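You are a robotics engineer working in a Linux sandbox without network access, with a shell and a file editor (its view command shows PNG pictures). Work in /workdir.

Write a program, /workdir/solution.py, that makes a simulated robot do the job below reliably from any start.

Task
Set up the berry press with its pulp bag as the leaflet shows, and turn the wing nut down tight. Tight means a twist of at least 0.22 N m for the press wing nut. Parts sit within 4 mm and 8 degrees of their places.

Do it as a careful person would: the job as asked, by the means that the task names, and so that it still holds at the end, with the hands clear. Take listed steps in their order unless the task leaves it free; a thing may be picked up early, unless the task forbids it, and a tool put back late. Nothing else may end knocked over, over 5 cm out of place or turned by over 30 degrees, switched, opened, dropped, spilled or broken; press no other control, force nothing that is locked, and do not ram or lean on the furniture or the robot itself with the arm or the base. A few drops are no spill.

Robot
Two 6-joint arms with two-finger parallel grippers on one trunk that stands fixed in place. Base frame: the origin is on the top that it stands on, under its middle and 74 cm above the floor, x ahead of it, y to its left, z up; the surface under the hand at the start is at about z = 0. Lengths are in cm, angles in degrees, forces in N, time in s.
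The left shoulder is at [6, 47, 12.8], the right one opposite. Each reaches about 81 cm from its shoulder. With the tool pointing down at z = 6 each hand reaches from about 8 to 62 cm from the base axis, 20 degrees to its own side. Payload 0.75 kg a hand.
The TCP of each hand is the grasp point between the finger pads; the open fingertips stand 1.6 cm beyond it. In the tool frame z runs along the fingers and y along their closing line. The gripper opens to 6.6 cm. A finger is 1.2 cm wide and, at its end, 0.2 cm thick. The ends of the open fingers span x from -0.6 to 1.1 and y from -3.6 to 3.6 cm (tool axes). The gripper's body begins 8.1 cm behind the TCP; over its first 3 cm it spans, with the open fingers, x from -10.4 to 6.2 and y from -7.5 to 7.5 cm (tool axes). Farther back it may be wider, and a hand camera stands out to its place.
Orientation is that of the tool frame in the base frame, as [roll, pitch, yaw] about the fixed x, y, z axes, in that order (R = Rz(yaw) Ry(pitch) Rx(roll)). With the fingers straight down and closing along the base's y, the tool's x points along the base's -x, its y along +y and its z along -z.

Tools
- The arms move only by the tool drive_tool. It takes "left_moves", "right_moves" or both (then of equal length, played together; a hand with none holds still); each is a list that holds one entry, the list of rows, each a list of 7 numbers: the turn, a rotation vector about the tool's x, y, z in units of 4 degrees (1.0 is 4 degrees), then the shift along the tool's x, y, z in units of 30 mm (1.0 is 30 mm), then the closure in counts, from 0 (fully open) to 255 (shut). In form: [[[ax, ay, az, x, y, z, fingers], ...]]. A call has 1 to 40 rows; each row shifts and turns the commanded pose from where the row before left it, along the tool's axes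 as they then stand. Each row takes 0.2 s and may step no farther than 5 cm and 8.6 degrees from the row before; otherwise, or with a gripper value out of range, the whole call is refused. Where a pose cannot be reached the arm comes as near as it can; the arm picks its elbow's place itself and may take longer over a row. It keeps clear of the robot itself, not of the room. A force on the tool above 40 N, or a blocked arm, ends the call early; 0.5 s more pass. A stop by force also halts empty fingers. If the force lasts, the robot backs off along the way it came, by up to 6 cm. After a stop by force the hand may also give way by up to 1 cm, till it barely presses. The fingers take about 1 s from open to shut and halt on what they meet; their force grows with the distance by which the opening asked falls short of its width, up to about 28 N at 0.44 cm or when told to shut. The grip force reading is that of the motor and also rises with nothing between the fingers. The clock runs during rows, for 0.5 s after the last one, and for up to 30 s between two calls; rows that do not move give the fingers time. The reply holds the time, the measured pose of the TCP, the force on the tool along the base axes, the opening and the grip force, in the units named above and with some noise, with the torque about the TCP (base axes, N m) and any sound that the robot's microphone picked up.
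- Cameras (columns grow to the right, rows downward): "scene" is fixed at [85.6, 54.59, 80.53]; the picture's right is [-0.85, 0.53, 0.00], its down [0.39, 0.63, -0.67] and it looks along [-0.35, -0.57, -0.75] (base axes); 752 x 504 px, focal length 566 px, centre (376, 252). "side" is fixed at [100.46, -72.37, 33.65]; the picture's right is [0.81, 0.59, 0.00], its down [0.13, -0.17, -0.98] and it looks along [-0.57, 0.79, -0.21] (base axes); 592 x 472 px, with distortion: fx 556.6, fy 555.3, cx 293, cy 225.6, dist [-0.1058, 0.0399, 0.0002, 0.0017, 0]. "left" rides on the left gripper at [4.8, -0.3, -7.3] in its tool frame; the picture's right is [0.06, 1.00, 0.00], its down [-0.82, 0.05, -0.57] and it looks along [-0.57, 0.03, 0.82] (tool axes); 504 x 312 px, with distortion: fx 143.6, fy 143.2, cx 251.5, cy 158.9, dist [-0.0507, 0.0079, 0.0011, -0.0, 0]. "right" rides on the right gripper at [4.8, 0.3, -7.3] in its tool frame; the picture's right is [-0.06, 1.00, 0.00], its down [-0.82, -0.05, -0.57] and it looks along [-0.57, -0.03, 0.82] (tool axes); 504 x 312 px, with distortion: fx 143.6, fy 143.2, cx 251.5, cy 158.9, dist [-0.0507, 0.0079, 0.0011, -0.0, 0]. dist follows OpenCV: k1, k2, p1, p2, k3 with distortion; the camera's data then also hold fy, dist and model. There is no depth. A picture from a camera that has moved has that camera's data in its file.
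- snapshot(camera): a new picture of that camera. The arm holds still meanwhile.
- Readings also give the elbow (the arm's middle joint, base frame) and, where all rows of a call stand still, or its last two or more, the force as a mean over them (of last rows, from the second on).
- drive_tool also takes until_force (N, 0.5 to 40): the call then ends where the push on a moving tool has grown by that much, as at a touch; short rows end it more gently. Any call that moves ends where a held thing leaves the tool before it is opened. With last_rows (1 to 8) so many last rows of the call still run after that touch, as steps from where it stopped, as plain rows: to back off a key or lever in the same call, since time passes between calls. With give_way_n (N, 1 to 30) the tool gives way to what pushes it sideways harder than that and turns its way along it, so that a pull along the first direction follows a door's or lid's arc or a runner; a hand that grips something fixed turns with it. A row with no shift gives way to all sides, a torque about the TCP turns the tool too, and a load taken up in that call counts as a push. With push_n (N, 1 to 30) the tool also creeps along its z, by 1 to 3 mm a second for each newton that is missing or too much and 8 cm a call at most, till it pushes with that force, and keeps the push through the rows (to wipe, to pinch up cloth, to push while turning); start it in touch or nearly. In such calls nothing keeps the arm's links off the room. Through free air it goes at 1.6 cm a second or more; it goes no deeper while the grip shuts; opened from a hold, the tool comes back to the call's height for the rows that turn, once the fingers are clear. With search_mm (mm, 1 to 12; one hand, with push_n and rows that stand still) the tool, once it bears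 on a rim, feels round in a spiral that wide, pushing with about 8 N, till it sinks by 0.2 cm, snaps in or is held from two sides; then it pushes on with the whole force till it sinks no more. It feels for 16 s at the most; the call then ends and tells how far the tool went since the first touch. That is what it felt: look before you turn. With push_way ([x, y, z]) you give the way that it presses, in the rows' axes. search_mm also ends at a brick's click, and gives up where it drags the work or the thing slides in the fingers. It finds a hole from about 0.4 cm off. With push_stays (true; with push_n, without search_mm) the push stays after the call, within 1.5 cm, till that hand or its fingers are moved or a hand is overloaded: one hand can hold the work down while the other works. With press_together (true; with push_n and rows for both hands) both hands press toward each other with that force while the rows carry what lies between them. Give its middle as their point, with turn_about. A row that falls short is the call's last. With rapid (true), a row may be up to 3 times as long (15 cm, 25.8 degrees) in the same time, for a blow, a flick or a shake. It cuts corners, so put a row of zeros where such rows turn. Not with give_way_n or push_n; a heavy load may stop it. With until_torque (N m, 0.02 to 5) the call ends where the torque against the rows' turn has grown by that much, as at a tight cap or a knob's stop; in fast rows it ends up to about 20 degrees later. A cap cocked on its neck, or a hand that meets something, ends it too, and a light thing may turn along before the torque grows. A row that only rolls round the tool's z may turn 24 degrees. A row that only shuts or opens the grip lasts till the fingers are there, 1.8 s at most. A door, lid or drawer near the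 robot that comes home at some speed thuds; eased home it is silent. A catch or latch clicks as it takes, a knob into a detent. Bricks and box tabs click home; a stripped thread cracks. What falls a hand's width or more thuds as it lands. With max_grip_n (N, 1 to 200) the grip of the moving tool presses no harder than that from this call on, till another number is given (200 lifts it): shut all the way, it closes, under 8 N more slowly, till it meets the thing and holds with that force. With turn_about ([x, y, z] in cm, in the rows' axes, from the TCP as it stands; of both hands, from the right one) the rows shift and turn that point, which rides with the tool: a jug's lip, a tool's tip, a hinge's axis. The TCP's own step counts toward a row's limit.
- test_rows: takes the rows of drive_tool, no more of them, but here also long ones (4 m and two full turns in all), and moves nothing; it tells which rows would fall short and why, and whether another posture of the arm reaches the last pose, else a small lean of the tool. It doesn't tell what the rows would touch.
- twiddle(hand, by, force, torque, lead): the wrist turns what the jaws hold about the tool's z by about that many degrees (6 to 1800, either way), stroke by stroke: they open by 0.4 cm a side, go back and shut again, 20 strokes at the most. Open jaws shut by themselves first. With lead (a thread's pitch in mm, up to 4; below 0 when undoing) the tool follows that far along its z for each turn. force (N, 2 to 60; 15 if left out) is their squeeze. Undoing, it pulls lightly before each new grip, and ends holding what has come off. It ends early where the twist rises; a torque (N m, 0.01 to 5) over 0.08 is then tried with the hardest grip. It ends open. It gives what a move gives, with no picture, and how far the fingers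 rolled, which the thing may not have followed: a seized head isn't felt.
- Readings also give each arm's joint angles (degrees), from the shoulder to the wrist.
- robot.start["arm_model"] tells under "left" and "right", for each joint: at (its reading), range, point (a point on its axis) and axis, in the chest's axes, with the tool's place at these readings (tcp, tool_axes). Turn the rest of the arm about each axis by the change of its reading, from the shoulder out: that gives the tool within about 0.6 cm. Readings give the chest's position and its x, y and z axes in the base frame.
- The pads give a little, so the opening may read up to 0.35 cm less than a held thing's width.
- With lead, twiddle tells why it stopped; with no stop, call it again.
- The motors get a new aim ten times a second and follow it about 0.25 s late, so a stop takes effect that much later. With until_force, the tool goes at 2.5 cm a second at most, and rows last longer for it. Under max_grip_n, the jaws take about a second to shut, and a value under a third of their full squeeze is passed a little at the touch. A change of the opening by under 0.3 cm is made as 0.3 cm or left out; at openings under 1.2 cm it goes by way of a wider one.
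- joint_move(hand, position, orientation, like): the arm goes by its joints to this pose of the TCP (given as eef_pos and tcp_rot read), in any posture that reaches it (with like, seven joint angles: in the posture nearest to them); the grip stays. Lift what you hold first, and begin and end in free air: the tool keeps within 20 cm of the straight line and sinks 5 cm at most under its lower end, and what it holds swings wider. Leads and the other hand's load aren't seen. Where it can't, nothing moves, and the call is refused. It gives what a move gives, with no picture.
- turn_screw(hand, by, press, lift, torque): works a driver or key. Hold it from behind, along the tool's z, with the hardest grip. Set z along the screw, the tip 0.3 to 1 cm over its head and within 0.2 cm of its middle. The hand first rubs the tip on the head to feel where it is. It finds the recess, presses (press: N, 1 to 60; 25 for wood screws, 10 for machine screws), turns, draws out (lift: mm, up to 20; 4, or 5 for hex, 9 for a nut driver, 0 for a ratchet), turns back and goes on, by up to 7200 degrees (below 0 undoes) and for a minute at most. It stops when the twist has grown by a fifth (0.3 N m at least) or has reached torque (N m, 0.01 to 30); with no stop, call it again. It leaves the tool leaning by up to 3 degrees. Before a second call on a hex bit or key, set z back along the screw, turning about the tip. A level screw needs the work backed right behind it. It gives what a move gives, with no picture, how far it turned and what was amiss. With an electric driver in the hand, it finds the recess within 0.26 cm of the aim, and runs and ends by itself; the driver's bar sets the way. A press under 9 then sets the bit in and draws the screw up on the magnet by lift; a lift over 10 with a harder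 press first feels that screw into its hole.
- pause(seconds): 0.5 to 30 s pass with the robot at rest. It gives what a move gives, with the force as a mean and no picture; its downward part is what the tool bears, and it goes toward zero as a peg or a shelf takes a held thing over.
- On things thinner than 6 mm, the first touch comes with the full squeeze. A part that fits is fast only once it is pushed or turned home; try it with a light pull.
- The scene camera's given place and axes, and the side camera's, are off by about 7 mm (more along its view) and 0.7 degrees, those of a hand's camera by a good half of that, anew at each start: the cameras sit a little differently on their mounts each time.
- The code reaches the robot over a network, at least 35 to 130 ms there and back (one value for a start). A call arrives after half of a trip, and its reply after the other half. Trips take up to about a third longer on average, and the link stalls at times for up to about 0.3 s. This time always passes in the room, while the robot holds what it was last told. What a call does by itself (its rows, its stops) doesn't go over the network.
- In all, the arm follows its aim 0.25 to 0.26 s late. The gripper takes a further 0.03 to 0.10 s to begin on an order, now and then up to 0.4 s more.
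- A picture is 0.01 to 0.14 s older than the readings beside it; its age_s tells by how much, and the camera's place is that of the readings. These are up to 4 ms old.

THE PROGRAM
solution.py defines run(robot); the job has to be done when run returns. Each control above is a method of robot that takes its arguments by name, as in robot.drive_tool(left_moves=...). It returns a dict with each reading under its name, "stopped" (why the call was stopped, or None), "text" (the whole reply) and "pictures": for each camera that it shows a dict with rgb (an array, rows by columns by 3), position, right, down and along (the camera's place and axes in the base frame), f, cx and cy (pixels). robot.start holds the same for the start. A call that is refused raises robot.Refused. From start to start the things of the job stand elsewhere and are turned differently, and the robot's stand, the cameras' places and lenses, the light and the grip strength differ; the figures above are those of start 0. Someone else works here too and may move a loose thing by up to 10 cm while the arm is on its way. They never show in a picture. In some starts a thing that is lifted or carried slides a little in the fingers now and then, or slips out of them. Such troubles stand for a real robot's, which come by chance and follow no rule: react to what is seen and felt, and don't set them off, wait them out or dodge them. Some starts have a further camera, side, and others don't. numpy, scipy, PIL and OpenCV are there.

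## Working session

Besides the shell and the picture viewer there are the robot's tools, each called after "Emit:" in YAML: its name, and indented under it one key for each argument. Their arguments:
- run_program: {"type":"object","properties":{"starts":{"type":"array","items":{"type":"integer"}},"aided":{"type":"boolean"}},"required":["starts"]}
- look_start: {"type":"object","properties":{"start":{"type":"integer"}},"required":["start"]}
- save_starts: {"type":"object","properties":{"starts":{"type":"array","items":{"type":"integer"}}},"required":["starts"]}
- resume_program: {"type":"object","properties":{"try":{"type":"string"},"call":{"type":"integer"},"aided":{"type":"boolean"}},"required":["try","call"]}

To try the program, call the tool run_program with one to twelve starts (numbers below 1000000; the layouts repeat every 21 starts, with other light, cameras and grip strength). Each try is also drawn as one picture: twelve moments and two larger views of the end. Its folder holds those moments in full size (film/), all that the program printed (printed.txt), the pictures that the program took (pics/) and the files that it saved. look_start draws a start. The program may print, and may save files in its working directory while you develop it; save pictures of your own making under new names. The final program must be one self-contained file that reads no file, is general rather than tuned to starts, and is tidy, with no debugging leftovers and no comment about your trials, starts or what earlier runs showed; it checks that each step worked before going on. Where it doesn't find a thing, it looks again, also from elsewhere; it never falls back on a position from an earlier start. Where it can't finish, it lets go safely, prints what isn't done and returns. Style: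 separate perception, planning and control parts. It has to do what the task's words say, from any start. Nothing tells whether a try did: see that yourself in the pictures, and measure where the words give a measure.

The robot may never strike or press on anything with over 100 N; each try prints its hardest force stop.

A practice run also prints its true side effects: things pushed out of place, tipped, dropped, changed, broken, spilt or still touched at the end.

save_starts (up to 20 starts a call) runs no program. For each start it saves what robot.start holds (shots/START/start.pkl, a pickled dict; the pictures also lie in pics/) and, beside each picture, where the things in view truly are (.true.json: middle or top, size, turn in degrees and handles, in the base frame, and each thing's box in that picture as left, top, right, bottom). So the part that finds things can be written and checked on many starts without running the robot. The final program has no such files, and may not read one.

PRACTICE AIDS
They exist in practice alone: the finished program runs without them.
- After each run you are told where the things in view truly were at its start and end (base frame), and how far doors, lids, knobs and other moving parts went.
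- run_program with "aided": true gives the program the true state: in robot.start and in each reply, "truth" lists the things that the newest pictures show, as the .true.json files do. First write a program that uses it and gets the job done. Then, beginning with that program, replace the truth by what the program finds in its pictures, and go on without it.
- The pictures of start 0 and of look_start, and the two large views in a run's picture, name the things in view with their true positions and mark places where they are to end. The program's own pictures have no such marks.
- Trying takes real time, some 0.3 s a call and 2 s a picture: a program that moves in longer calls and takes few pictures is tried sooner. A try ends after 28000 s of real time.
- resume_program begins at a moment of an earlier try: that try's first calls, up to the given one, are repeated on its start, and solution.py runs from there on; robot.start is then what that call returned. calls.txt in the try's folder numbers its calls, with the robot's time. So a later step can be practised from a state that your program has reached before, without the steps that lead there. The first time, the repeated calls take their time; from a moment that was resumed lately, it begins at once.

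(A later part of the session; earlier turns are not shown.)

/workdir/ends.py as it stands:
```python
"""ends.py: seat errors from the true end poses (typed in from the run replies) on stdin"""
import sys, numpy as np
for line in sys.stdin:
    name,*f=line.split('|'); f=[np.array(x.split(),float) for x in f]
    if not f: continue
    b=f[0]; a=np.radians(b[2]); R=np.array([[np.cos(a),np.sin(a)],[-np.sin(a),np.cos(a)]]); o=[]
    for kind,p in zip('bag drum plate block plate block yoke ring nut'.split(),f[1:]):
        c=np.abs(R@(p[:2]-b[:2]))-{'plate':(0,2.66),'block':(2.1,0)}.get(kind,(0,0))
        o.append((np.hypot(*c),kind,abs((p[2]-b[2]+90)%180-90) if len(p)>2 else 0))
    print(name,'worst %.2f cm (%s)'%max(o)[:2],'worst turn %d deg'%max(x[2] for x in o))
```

Emit:
run_program:
  starts: [2216,2217,2218,2219,2220,2221,2222,2223,2224,2225]

```text
start 2216: the program ran to its end; ended at 1374 s after 1121 calls; force stops 0; side effects: none; picture: runs/067_start2216/film.png
truly, at the start (base frame, cm): berry press base middle [44.7, -0.2, 9.3], turned 89.0 degrees; drain grate middle [62.7, -3.9, 2.2], turned -9.0 degrees; berry pulp bag middle [55.7, -29.7, 2.9], turned -151.0 degrees; slatted press drum middle [41.0, -21.2, 4.4], turned 89.0 degrees; half-round press plate middle [37.8, 16.9, 2.5], turned 89.0 degrees; press block middle [43.0, 26.0, 1.9], turned 91.0 degrees; half-round press plate middle [48.0, 16.8, 2.5], turned -91.0 degrees; press block middle [37.8, 33.7, 1.9], turned 34.0 degrees; press yoke middle [61.3, 14.9, 2.2], turned -165.0 degrees; thrust ring middle [62.4, 33.4, 1.4], turned -63.0 degrees; press wing nut middle [60.0, 22.6, 2.3], turned -45.0 degrees; leaflet middle [22.8, 0.0, 14.2], turned 89.0 degrees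; project board middle [39.2, -0.2, 0.5], turned 89.0 degrees
truly, at the end (base frame, cm): berry press base middle [44.7, -0.2, 9.3], turned 89.0 degrees; berry pulp bag middle [44.6, -0.2, 6.3], turned -127.0 degrees; slatted press drum middle [44.8, -0.2, 7.2], turned -7.0 degrees; half-round press plate middle [42.1, -0.2, 9.9], turned 89.0 degrees; press block middle [44.8, -2.3, 11.9], turned -91.0 degrees; half-round press plate middle [47.4, -0.2, 9.9], turned -91.0 degrees; press block middle [44.8, 1.9, 11.9], turned 90.0 degrees; press yoke middle [44.7, -0.2, 13.6], turned -91.0 degrees; thrust ring middle [44.8, -0.2, 15.4], turned -108.0 degrees; press wing nut middle [44.7, -0.2, 17.3], turned -173.0 degrees; leaflet middle [22.9, 0.0, 14.2], turned 89.0 degrees; project board middle [39.2, -0.2, 0.5], turned 89.0 degrees
Setback: the yoke isn't where it was
The press is set up and its wing nut is tight.

start 2217: the program ran to its end; ended at 1307 s after 1111 calls; force stops 0; side effects: none; picture: runs/067_start2217/film.png
truly, at the start (base frame, cm): berry press base middle [42.9, -2.9, 9.3], turned 89.0 degrees; drain grate middle [56.3, -14.5, 2.2], turned 89.0 degrees; berry pulp bag middle [58.8, -29.4, 2.9], turned 28.0 degrees; slatted press drum middle [40.2, -28.3, 4.4], turned 110.0 degrees; half-round press plate middle [36.0, 14.2, 2.5], turned 89.0 degrees; press block middle [31.6, 24.4, 1.9], turned 99.0 degrees; half-round press plate middle [44.8, 29.9, 2.5], turned -16.0 degrees; press block middle [57.7, 19.0, 1.9], turned -169.0 degrees; press yoke middle [59.9, -2.8, 2.2], turned -176.0 degrees; thrust ring middle [49.9, 9.3, 1.4], turned -118.0 degrees; press wing nut middle [57.0, 28.2, 2.3],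 turned 171.0 degrees; leaflet middle [21.0, -2.6, 14.2], turned 89.0 degrees; project board middle [37.4, -2.8, 0.5], turned 89.0 degrees
truly, at the end (base frame, cm): berry press base middle [42.9, -2.9, 9.3], turned 89.0 degrees; berry pulp bag middle [42.9, -2.9, 6.3], turned 67.0 degrees; slatted press drum middle [43.0, -2.9, 7.2], turned 62.0 degrees; half-round press plate middle [45.7, -2.9, 9.9], turned -90.0 degrees; press block middle [42.9, -4.9, 11.9], turned 90.0 degrees; half-round press plate middle [40.2, -2.9, 9.9], turned 89.0 degrees; press block middle [43.1, -0.8, 11.9], turned -90.0 degrees; press yoke middle [43.0, -2.9, 13.6], turned -91.0 degrees; thrust ring middle [43.0, -2.9, 15.4], turned -130.0 degrees; press wing nut middle [42.9, -2.9, 17.3], turned 92.0 degrees; project board middle [37.4, -2.8, 0.5], turned 89.0 degrees; leaflet middle [21.0, -2.6, 14.2], turned 89.0 degrees
The press is set up and its wing nut is tight.

start 2218: the program ran to its end; ended at 1261 s after 1021 calls; force stops 0; side effects: none; picture: runs/067_start2218/film.png
truly, at the start (base frame, cm): berry press base middle [39.2, -1.1, 9.3], turned 87.0 degrees; drain grate middle [52.1, -13.2, 2.2], turned 87.0 degrees; berry pulp bag middle [50.3, -31.0, 2.9], turned 98.0 degrees; slatted press drum middle [34.7, -21.9, 4.4], turned 87.0 degrees; half-round press plate middle [32.9, 16.3, 2.5], turned 87.0 degrees; press block middle [38.4, 25.2, 1.9], turned 89.0 degrees; half-round press plate middle [43.1, 15.8, 2.5], turned -93.0 degrees; press block middle [38.6, 30.2, 1.9], turned 85.0 degrees; press yoke middle [54.9, 11.5, 2.2], turned 137.0 degrees; thrust ring middle [60.2, 0.2, 1.4], turned -43.0 degrees; press wing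 nut middle [59.3, 30.7, 2.3], turned -107.0 degrees; leaflet middle [17.3, 0.0, 14.2], turned 87.0 degrees; project board middle [33.7, -0.8, 0.5], turned 87.0 degrees
truly, at the end (base frame, cm): berry press base middle [39.1, -0.9, 9.3], turned 87.0 degrees; berry pulp bag middle [39.1, -1.1, 6.3], turned 68.0 degrees; slatted press drum middle [39.0, -0.8, 7.2], turned 35.0 degrees; half-round press plate middle [36.4, -0.7, 9.9], turned 87.0 degrees; press block middle [38.9, -3.0, 11.9], turned -93.0 degrees; half-round press plate middle [41.6, -1.0, 9.9], turned -93.0 degrees; press block middle [39.3, 1.2, 11.9], turned -93.0 degrees; press yoke middle [39.0, -0.9, 13.6], turned 87.0 degrees; thrust ring middle [39.1, -0.9, 15.4], turned -73.0 degrees; press wing nut middle [39.1, -0.9, 17.3], turned 12.0 degrees; project board middle [33.7, -0.8, 0.5], turned 87.0 degrees; leaflet middle [17.3, 0.0, 14.2], turned 87.0 degrees
Setback: the ring isn't where it was
The press is set up and its wing nut is tight.

start 2219: the program ran to its end; ended at 1399 s after 1083 calls; force stops 0; side effects: none; picture: runs/067_start2219/film.png
truly, at the start (base frame, cm): berry press base middle [45.7, -3.8, 9.3], turned 85.0 degrees; drain grate middle [61.6, -8.3, 2.2], turned -104.0 degrees; berry pulp bag middle [60.8, -35.7, 2.9], turned 101.0 degrees; slatted press drum middle [41.9, -24.7, 4.4], turned 180.0 degrees; half-round press plate middle [40.0, 13.7, 2.5], turned 85.0 degrees; press block middle [41.6, 22.2, 1.9], turned 91.0 degrees; half-round press plate middle [50.2, 12.9, 2.5], turned -95.0 degrees; press block middle [44.1, 29.6, 1.9], turned 180.0 degrees; press yoke middle [63.9, 8.3, 2.2], turned -118.0 degrees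; thrust ring middle [49.4, -15.1, 1.4], turned -8.0 degrees; press wing nut middle [62.4, 28.8, 2.3], turned 17.0 degrees; leaflet middle [23.9, -2.0, 14.2], turned 85.0 degrees; project board middle [40.2, -3.3, 0.5], turned 85.0 degrees
truly, at the end (base frame, cm): berry press base middle [45.7, -3.8, 9.3], turned 85.0 degrees; berry pulp bag middle [45.8, -3.8, 6.3], turned 154.0 degrees; slatted press drum middle [45.6, -3.8, 7.2], turned 126.0 degrees; half-round press plate middle [43.2, -3.6, 9.9], turned 86.0 degrees; press block middle [45.5, -6.0, 11.9], turned 86.0 degrees; half-round press plate middle [48.4, -4.0, 9.9], turned -94.0 degrees; press block middle [45.9, -1.7, 11.9], turned -94.0 degrees; press yoke middle [45.7, -3.9, 13.6], turned -94.0 degrees; thrust ring middle [45.8, -3.9, 15.4], turned -63.0 degrees; press wing nut middle [45.7, -3.8, 17.3], turned -77.0 degrees; leaflet middle [23.9, -2.1, 14.2], turned 85.0 degrees; project board middle [40.2, -3.4, 0.5], turned 85.0 degrees
The press is set up and its wing nut is tight.

start 2220: the program ran to its end; ended at 1348 s after 1097 calls; force stops 0; side effects: none; picture: runs/067_start2220/film.png
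truly, at the start (base frame, cm): berry press base middle [40.2, 0.1, 9.3], turned 83.0 degrees; drain grate middle [55.6, -11.6, 2.2], turned -6.0 degrees; berry pulp bag middle [51.5, -32.5, 2.9], turned -172.0 degrees; slatted press drum middle [35.9, -22.8, 4.4], turned 83.0 degrees; half-round press plate middle [35.1, 17.8, 2.5], turned 83.0 degrees; press block middle [38.4, 28.2, 1.9], turned -122.0 degrees; half-round press plate middle [45.2, 16.6, 2.5], turned -97.0 degrees; press block middle [64.7, 29.8, 1.9], turned 178.0 degrees; press yoke middle [56.0, 18.1, 2.2], turned 152.0 degrees; thrust ring middle [55.1, -1.5, 1.4], turned -87.0 degrees; press wing nut middle [55.0, 32.0, 2.3], turned -65.0 degrees; leaflet middle [18.5, 2.6, 14.2], turned 83.0 degrees; project board middle [34.7, 0.7, 0.5], turned 83.0 degrees
truly, at the end (base frame, cm): berry press base middle [40.2, 0.1, 9.3], turned 83.0 degrees; berry pulp bag middle [40.2, -0.1, 6.3], turned 170.0 degrees; slatted press drum middle [40.0, 0.2, 7.2], turned -18.0 degrees; half-round press plate middle [37.5, 0.4, 9.9], turned 83.0 degrees; press block middle [40.4, 2.2, 11.9], turned 84.0 degrees; half-round press plate middle [42.8, -0.2, 9.9], turned -97.0 degrees; press block middle [39.9, -2.0, 11.9], turned -96.0 degrees; press yoke middle [40.1, 0.1, 13.6], turned 84.0 degrees; thrust ring middle [40.1, 0.0, 15.4], turned -84.0 degrees; press wing nut middle [40.2, 0.1, 17.3], turned -116.0 degrees; leaflet middle [18.5, 2.6, 14.2], turned 83.0 degrees; project board middle [34.7, 0.7, 0.5], turned 83.0 degrees
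Setback: the grate isn't where it was
Setback: the left hand is empty
The press is set up and its wing nut is tight.

start 2221: the program ran to its end; ended at 1332 s after 1098 calls; force stops 0; side effects: none; picture: runs/067_start2221/film.png
truly, at the start (base frame, cm): berry press base middle [42.0, 1.0, 9.3], turned 94.0 degrees; drain grate middle [59.9, -10.0, 2.2], turned -148.0 degrees; berry pulp bag middle [57.8, -30.8, 2.9], turned 27.0 degrees; slatted press drum middle [41.3, -18.7, 4.4], turned 177.0 degrees; half-round press plate middle [33.6, 17.4, 2.5], turned 94.0 degrees; press block middle [38.0, 27.0, 1.9], turned 96.0 degrees; half-round press plate middle [44.9, 19.1, 2.5], turned -65.0 degrees; press block middle [34.9, 35.2, 1.8], turned 135.0 degrees; press yoke middle [60.9, 17.0, 2.2], turned -94.0 degrees; thrust ring middle [54.7, 1.0, 1.4], turned 0.0 degrees; press wing nut middle [60.1, 35.7, 2.3], turned -79.0 degrees; leaflet middle [20.2, -0.7, 14.2], turned 94.0 degrees; project board middle [36.6, 0.6, 0.5], turned 94.0 degrees
truly, at the end (base frame, cm): berry press base middle [42.1, 1.0, 9.3], turned 94.0 degrees; berry pulp bag middle [42.0, 1.2, 6.3], turned 36.0 degrees; slatted press drum middle [41.9, 1.0, 7.2], turned 91.0 degrees; half-round press plate middle [39.4, 0.8, 9.9], turned 94.0 degrees; press block middle [42.2, -1.1, 11.9], turned -86.0 degrees; half-round press plate middle [44.6, 1.2, 9.9], turned -86.0 degrees; press block middle [41.9, 3.1, 11.9], turned 95.0 degrees; press yoke middle [42.1, 1.0, 13.6], turned -86.0 degrees; thrust ring middle [42.1, 1.0, 15.4], turned -3.0 degrees; press wing nut middle [42.1, 1.0, 17.3], turned -114.0 degrees; leaflet middle [20.2, -0.7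, 14.2], turned 94.0 degrees; project board middle [36.6, 0.6, 0.5], turned 94.0 degrees
Setback: the left hand is empty
The press is set up and its wing nut is tight.

start 2222: the program ran to its end; ended at 1299 s after 1057 calls; force stops 0; side effects: none; picture: runs/067_start2222/film.png
truly, at the start (base frame, cm): berry press base middle [43.2, 0.4, 9.3], turned 95.0 degrees; drain grate middle [57.5, -9.9, 2.2], turned 95.0 degrees; berry pulp bag middle [55.8, -32.4, 2.9], turned 83.0 degrees; slatted press drum middle [42.4, -19.5, 4.4], turned -81.0 degrees; half-round press plate middle [34.7, 16.8, 2.5], turned 95.0 degrees; press block middle [39.0, 26.4, 1.9], turned 97.0 degrees; half-round press plate middle [44.9, 17.6, 2.5], turned -85.0 degrees; press block middle [35.5, 32.7, 1.9], turned -61.0 degrees; press yoke middle [62.4, 17.4, 2.2], turned -97.0 degrees; thrust ring middle [62.4, 3.8, 1.4], turned 7.0 degrees; press wing nut middle [28.0, 30.5, 2.3], turned -74.0 degrees; leaflet middle [21.4, -1.3, 14.2], turned 95.0 degrees; project board middle [37.7, 0.0, 0.5], turned 95.0 degrees
truly, at the end (base frame, cm): berry press base middle [43.3, 0.4, 9.3], turned 94.0 degrees; berry pulp bag middle [43.2, 0.6, 6.3], turned 122.0 degrees; slatted press drum middle [43.3, 0.5, 7.2], turned -165.0 degrees; half-round press plate middle [40.7, 0.3, 9.9], turned 94.0 degrees; press block middle [43.2, 2.7, 11.9], turned -85.0 degrees; half-round press plate middle [46.0, 0.7, 9.9], turned -86.0 degrees; press block middle [43.3, -1.7, 11.9], turned -86.0 degrees; press yoke middle [43.3, 0.5, 13.6], turned -86.0 degrees; thrust ring middle [43.2, 0.4, 15.4], turned -17.0 degrees; press wing nut middle [43.3, 0.4,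 17.3], turned -107.0 degrees; leaflet middle [21.4, -1.3, 14.2], turned 95.0 degrees; project board middle [37.7, 0.0, 0.5], turned 95.0 degrees
The press is set up and its wing nut is tight.

start 2223: the program ran to its end; ended at 1186 s after 1023 calls; force stops 0; side effects: none; picture: runs/067_start2223/film.png
truly, at the start (base frame, cm): berry press base middle [43.2, 4.1, 9.3], turned 93.0 degrees; drain grate middle [60.9, 0.3, 2.2], turned -129.0 degrees; berry pulp bag middle [58.2, -27.7, 2.9], turned -89.0 degrees; slatted press drum middle [42.0, -15.6, 4.4], turned -113.0 degrees; half-round press plate middle [35.2, 20.7, 2.5], turned 93.0 degrees; press block middle [28.6, 29.7, 1.9], turned 93.0 degrees; half-round press plate middle [45.4, 21.3, 2.5], turned -87.0 degrees; press block middle [46.9, 38.0, 1.9], turned 136.0 degrees; press yoke middle [54.8, 22.5, 2.2], turned -142.0 degrees; thrust ring middle [46.4, 30.4, 1.4], turned 54.0 degrees; press wing nut middle [60.0, 37.7, 2.3], turned -99.0 degrees; leaflet middle [21.4, 2.9, 14.2], turned 93.0 degrees; project board middle [37.7, 3.8, 0.5], turned 93.0 degrees
truly, at the end (base frame, cm): berry press base middle [43.2, 4.1, 9.3], turned 93.0 degrees; berry pulp bag middle [43.1, 4.0, 6.3], turned -50.0 degrees; slatted press drum middle [43.0, 4.2, 7.2], turned -170.0 degrees; half-round press plate middle [40.5, 4.0, 9.9], turned 93.0 degrees; press block middle [43.2, 2.1, 11.9], turned -87.0 degrees; half-round press plate middle [45.8, 4.2, 9.9], turned -87.0 degrees; press block middle [42.9, 6.2, 11.9], turned 92.0 degrees; press yoke middle [43.2, 4.1, 13.6], turned -88.0 degrees; thrust ring middle [43.3, 4.2, 15.4], turned 18.0 degrees; press wing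 nut middle [43.2, 4.1, 17.3], turned -117.0 degrees; project board middle [37.7, 3.8, 0.5], turned 93.0 degrees; leaflet middle [21.4, 2.9, 14.2], turned 93.0 degrees
The press is set up and its wing nut is tight.

start 2224: the program ran to its end; ended at 1201 s after 1019 calls; force stops 0; side effects: none; picture: runs/067_start2224/film.png
truly, at the start (base frame, cm): berry press base middle [42.5, 3.0, 9.3], turned 96.0 degrees; drain grate middle [60.5, 2.9, 2.2], turned -38.0 degrees; berry pulp bag middle [57.7, -18.7, 2.9], turned 176.0 degrees; slatted press drum middle [41.4, -18.3, 4.4], turned 96.0 degrees; half-round press plate middle [33.5, 19.1, 2.5], turned 96.0 degrees; press block middle [37.5, 28.8, 1.9], turned 98.0 degrees; half-round press plate middle [43.7, 20.2, 2.5], turned -84.0 degrees; press block middle [45.2, 36.2, 1.9], turned -8.0 degrees; press yoke middle [55.7, 24.4, 2.2], turned -153.0 degrees; thrust ring middle [57.5, 14.5, 1.4], turned 137.0 degrees; press wing nut middle [54.7, 36.7, 2.3], turned -121.0 degrees; leaflet middle [20.7, 0.5, 14.2], turned 96.0 degrees; project board middle [37.0, 2.4, 0.5], turned 96.0 degrees
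truly, at the end (base frame, cm): berry press base middle [42.5, 3.0, 9.3], turned 96.0 degrees; berry pulp bag middle [42.3, 2.9, 6.3], turned -167.0 degrees; slatted press drum middle [42.4, 3.0, 7.2], turned 3.0 degrees; half-round press plate middle [39.7, 2.8, 9.9], turned 96.0 degrees; press block middle [42.5, 0.9, 11.9], turned -84.0 degrees; half-round press plate middle [45.1, 3.3, 9.9], turned -84.0 degrees; press block middle [42.2, 5.1, 11.9], turned -85.0 degrees; press yoke middle [42.4, 3.1, 13.6], turned 96.0 degrees; thrust ring middle [42.4, 3.0, 15.4], turned 125.0 degrees; press wing nut middle [42.5, 3.0, 17.3], turned -114.0 degrees; project board middle [37.0, 2.4, 0.5], turned 96.0 degrees; leaflet middle [20.7, 0.5, 14.2], turned 96.0 degrees
The press is set up and its wing nut is tight.

start 2225: the program ran to its end; ended at 1301 s after 1074 calls; force stops 0; side effects: none; picture: runs/067_start2225/film.png
truly, at the start (base frame, cm): berry press base middle [46.2, -3.1, 9.3], turned 84.0 degrees; drain grate middle [62.8, -7.1, 2.2], turned 148.0 degrees; berry pulp bag middle [55.4, -34.0, 2.9], turned -34.0 degrees; slatted press drum middle [40.7, -23.7, 4.4], turned 84.0 degrees; half-round press plate middle [40.8, 14.5, 2.5], turned 84.0 degrees; press block middle [46.8, 23.2, 1.9], turned 86.0 degrees; half-round press plate middle [51.0, 13.5, 2.5], turned -96.0 degrees; press block middle [39.1, 26.4, 1.9], turned 160.0 degrees; press yoke middle [63.2, 27.4, 2.2], turned -24.0 degrees; thrust ring middle [67.0, 20.6, 1.4], turned 21.0 degrees; press wing nut middle [46.7, 27.3, 2.3], turned -3.0 degrees; leaflet middle [24.4, -1.0, 14.2], turned 84.0 degrees; project board middle [40.7, -2.6, 0.5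], turned 84.0 degrees
truly, at the end (base frame, cm): berry press base middle [46.2, -3.1, 9.3], turned 84.0 degrees; berry pulp bag middle [46.2, -3.2, 6.3], turned 30.0 degrees; slatted press drum middle [46.2, -3.1, 7.2], turned 71.0 degrees; half-round press plate middle [43.7, -2.9, 9.9], turned 84.0 degrees; press block middle [46.1, -5.3, 11.9], turned -95.0 degrees; half-round press plate middle [48.9, -3.5, 9.9], turned -96.0 degrees; press block middle [46.6, -1.1, 11.9], turned -96.0 degrees; press yoke middle [46.2, -3.1, 13.6], turned -95.0 degrees; thrust ring middle [46.2, -3.0, 15.4], turned -14.0 degrees; press wing nut middle [46.2, -3.1, 17.3], turned -92.0 degrees; leaflet middle [24.4, -1.0, 14.2], turned 84.0 degrees; project board middle [40.7, -2.6, 0.5], turned 84.0 degrees
The press is set up and its wing nut is tight.
```

```bash
cd /workdir && export OMP_NUM_THREADS=1 OPENBLAS_NUM_THREADS=1 && cmp solution.py old/final_066.py && echo same && python ends.py <<'E'
2216|44.7 -0.2 89|44.6 -0.2|44.8 -0.2|42.1 -0.2 89|44.8 -2.3 -91|47.4 -0.2 -91|44.8 1.9 90|44.7 -0.2 -91|44.8 -0.2|44.7 -0.2
2217|42.9 -2.9 89|42.9 -2.9|43.0 -2.9|45.7 -2.9 -90|42.9 -4.9 90|40.2 -2.9 89|43.1 -0.8 -90|43.0 -2.9 -91|43.0 -2.9|42.9 -2.9
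2218|39.1 -0.9 87|39.1 -1.1|39.0 -0.8|36.4 -0.7 87|38.9 -3.0 -93|41.6 -1.0 -93|39.3 1.2 -93|39.0 -0.9 87|39.1 -0.9|39.1 -0.9
2219|45.7 -3.8 85|45.8 -3.8|45.6 -3.8|43.2 -3.6 86|45.5 -6.0 86|48.4 -4.0 -94|45.9 -1.7 -94|45.7 -3.9 -94|45.8 -3.9|45.7 -3.8
2220|40.2 0.1 83|40.2 -0.1|40.0 0.2|37.5 0.4 83|40.4 2.2 84|42.8 -0.2 -97|39.9 -2.0 -96|40.1 0.1 84|40.1 0.0|40.2 0.1
2221|42.1 1.0 94|42.0 1.2|41.9 1.0|39.4 0.8 94|42.2 -1.1 -86|44.6 1.2 -86|41.9 3.1 95|42.1 1.0 -86|42.1 1.0|42.1 1.0
2222|43.3 0.4 94|43.2 0.6|43.3 0.5|40.7 0.3 94|43.2 2.7 -85|46.0 0.7 -86|43.3 -1.7 -86|43.3 0.5 -86|43.2 0.4|43.3 0.4
2223|43.2 4.1 93|43.1 4.0|43.0 4.2|40.5 4.0 93|43.2 2.1 -87|45.8 4.2 -87|42.9 6.2 92|43.2 4.1 -88|43.3 4.2|43.2 4.1
2224|42.5 3.0 96|42.3 2.9|42.4 3.0|39.7 2.8 96|42.5 0.9 -84|45.1 3.3 -84|42.2 5.1 -85|42.4 3.1 96|42.4 3.0|42.5 3.0
2225|46.2 -3.1 84|46.2 -3.2|46.2 -3.1|43.7 -2.9 84|46.1 -5.3 -95|48.9 -3.5 -96|46.6 -1.1 -96|46.2 -3.1 -95|46.2 -3.0|46.2 -3.1
E
echo; for d in runs/066_start22* runs/067_start22*; do echo "$d: $(tr '\n' '|' < $d/printed.txt)"; done; echo; grep -nE "truth|open\(|pickle|imwrite|np\.save|np\.load" solution.py; grep -nE "^(import|from) " solution.py
```

```text
same
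2216 worst 0.14 cm (block) worst turn 1 deg
2217 worst 0.16 cm (block) worst turn 1 deg
2218 worst 0.20 cm (bag) worst turn 0 deg
2219 worst 0.15 cm (plate) worst turn 1 deg
2220 worst 0.22 cm (drum) worst turn 1 deg
2221 worst 0.22 cm (bag) worst turn 1 deg
2222 worst 0.22 cm (bag) worst turn 1 deg
2223 worst 0.22 cm (drum) worst turn 1 deg
2224 worst 0.22 cm (bag) worst turn 1 deg
2225 worst 0.20 cm (block) worst turn 1 deg

runs/066_start2205: The press is set up and its wing nut is tight.|
runs/066_start2206: The press is set up and its wing nut is tight.|
runs/066_start2207: Setback: the plate isn't where it was|The press is set up and its wing nut is tight.|
runs/066_start2208: Setback: the left hand is empty|The press is set up and its wing nut is tight.|
runs/066_start2209: Setback: the right hand is empty|Setback: the left hand is empty|The press is set up and its wing nut is tight.|
runs/066_start2210: The press is set up and its wing nut is tight.|
runs/066_start2211: The press is set up and its wing nut is tight.|
runs/066_start2212: The press is set up and its wing nut is tight.|
runs/066_start2213: Setback: the nut isn't where it was|The press is set up and its wing nut is tight.|
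runs/066_start2214: Setback: the left hand is empty|The press is set up and its wing nut is tight.|
runs/066_start2215: Setback: the left hand is empty|The press is set up and its wing nut is tight.|
runs/067_start2216: Setback: the yoke isn't where it was|The press is set up and its wing nut is tight.|
runs/067_start2217: The press is set up and its wing nut is tight.|
runs/067_start2218: Setback: the ring isn't where it was|The press is set up and its wing nut is tight.|
runs/067_start2219: The press is set up and its wing nut is tight.|
runs/067_start2220: Setback: the grate isn't where it was|Setback: the left hand is empty|The press is set up and its wing nut is tight.|
runs/067_start2221: Setback: the left hand is empty|The press is set up and its wing nut is tight.|
runs/067_start2222: The press is set up and its wing nut is tight.|
runs/067_start2223: The press is set up and its wing nut is tight.|
runs/067_start2224: The press is set up and its wing nut is tight.|
runs/067_start2225: The press is set up and its wing nut is tight.|

1882:    def open(self, width):
1949:                    arm.open(opening)
1992:        arm.open(transfer.opening)
2046:                arm.open(arm.hand.width + 1.0)
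2081:        arm.open(arm.hand.width + LOOSE)
2142:        arm.open(fork.OPENING)
2165:                    arm.open(hand.width + LOOSE * (arm.closure == SHUT))
2177:                        arm.open(WIDEST)
9:import itertools
10:from collections import Counter, namedtuple
11:from contextlib import suppress
12:from dataclasses import dataclass
13:from functools import lru_cache, partial, reduce
15:import cv2
16:import numpy as np
17:from scipy.spatial import cKDTree
18:from scipy.spatial.transform import Rotation
```

View /workdir/runs/067_start2220/film.png

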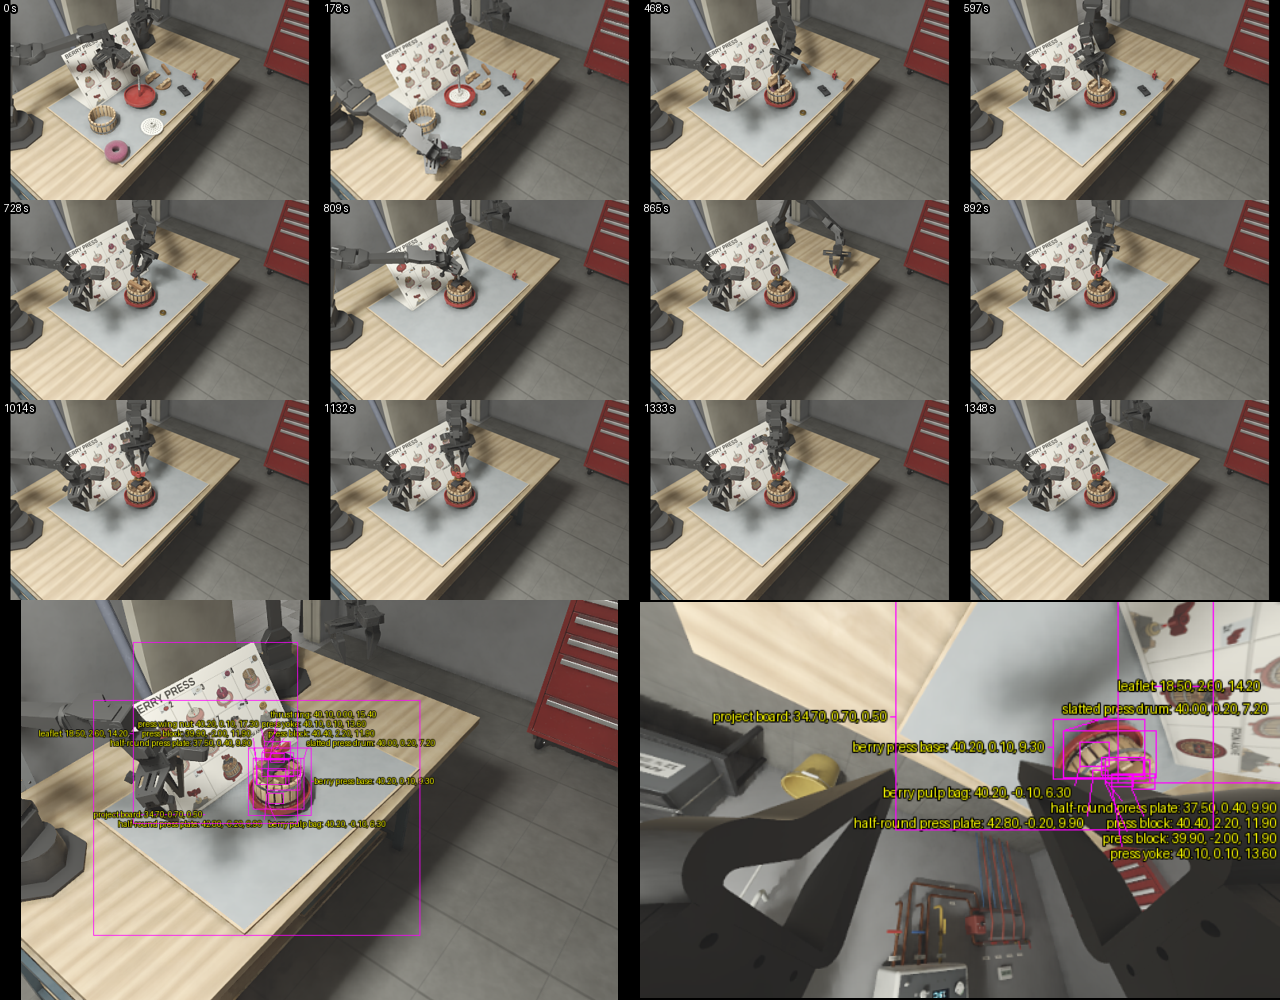

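View /workdir/runs/067_start2221/film.png

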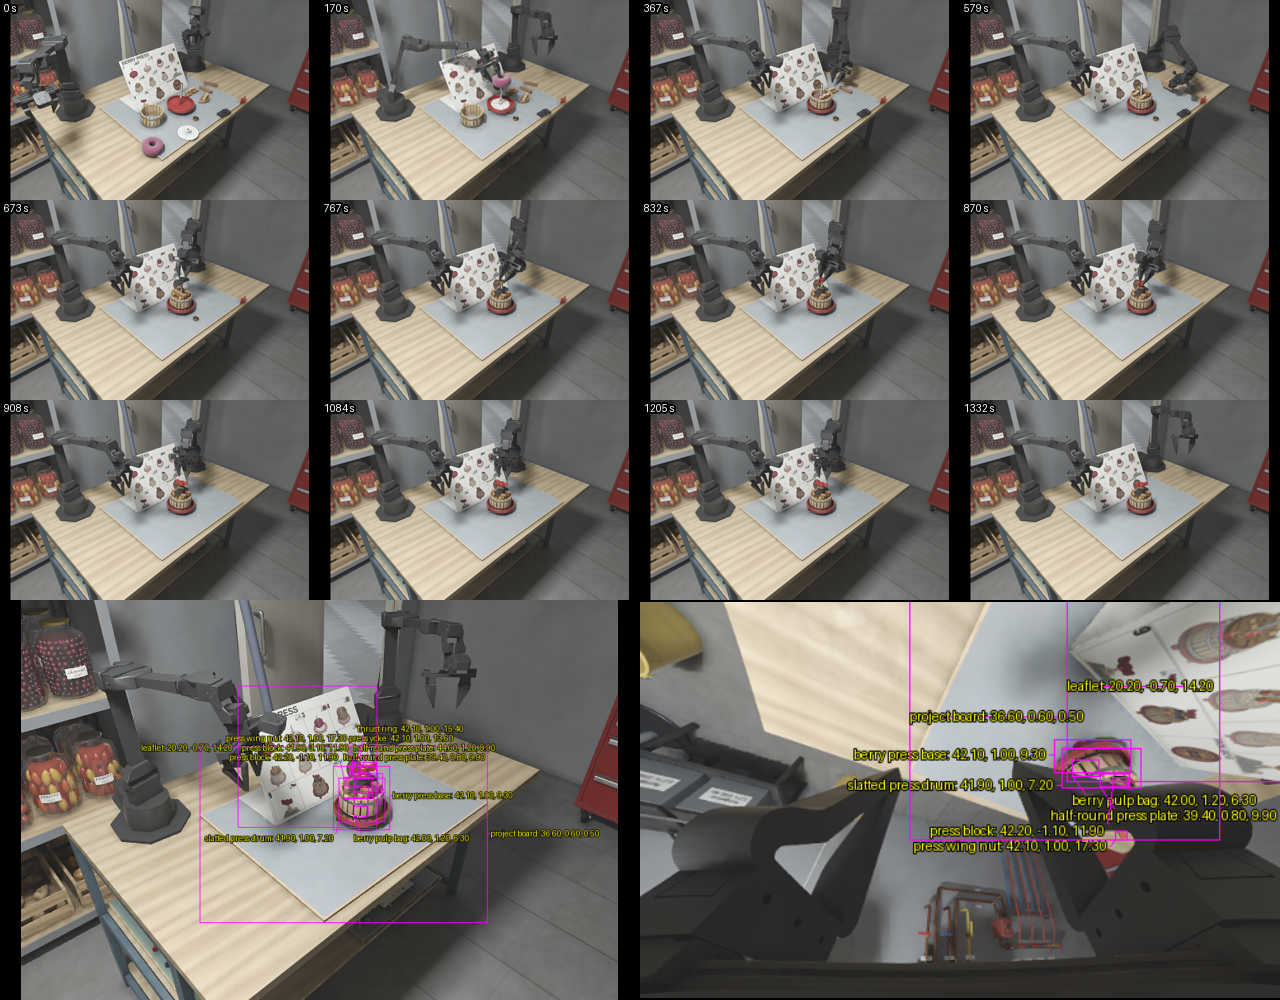

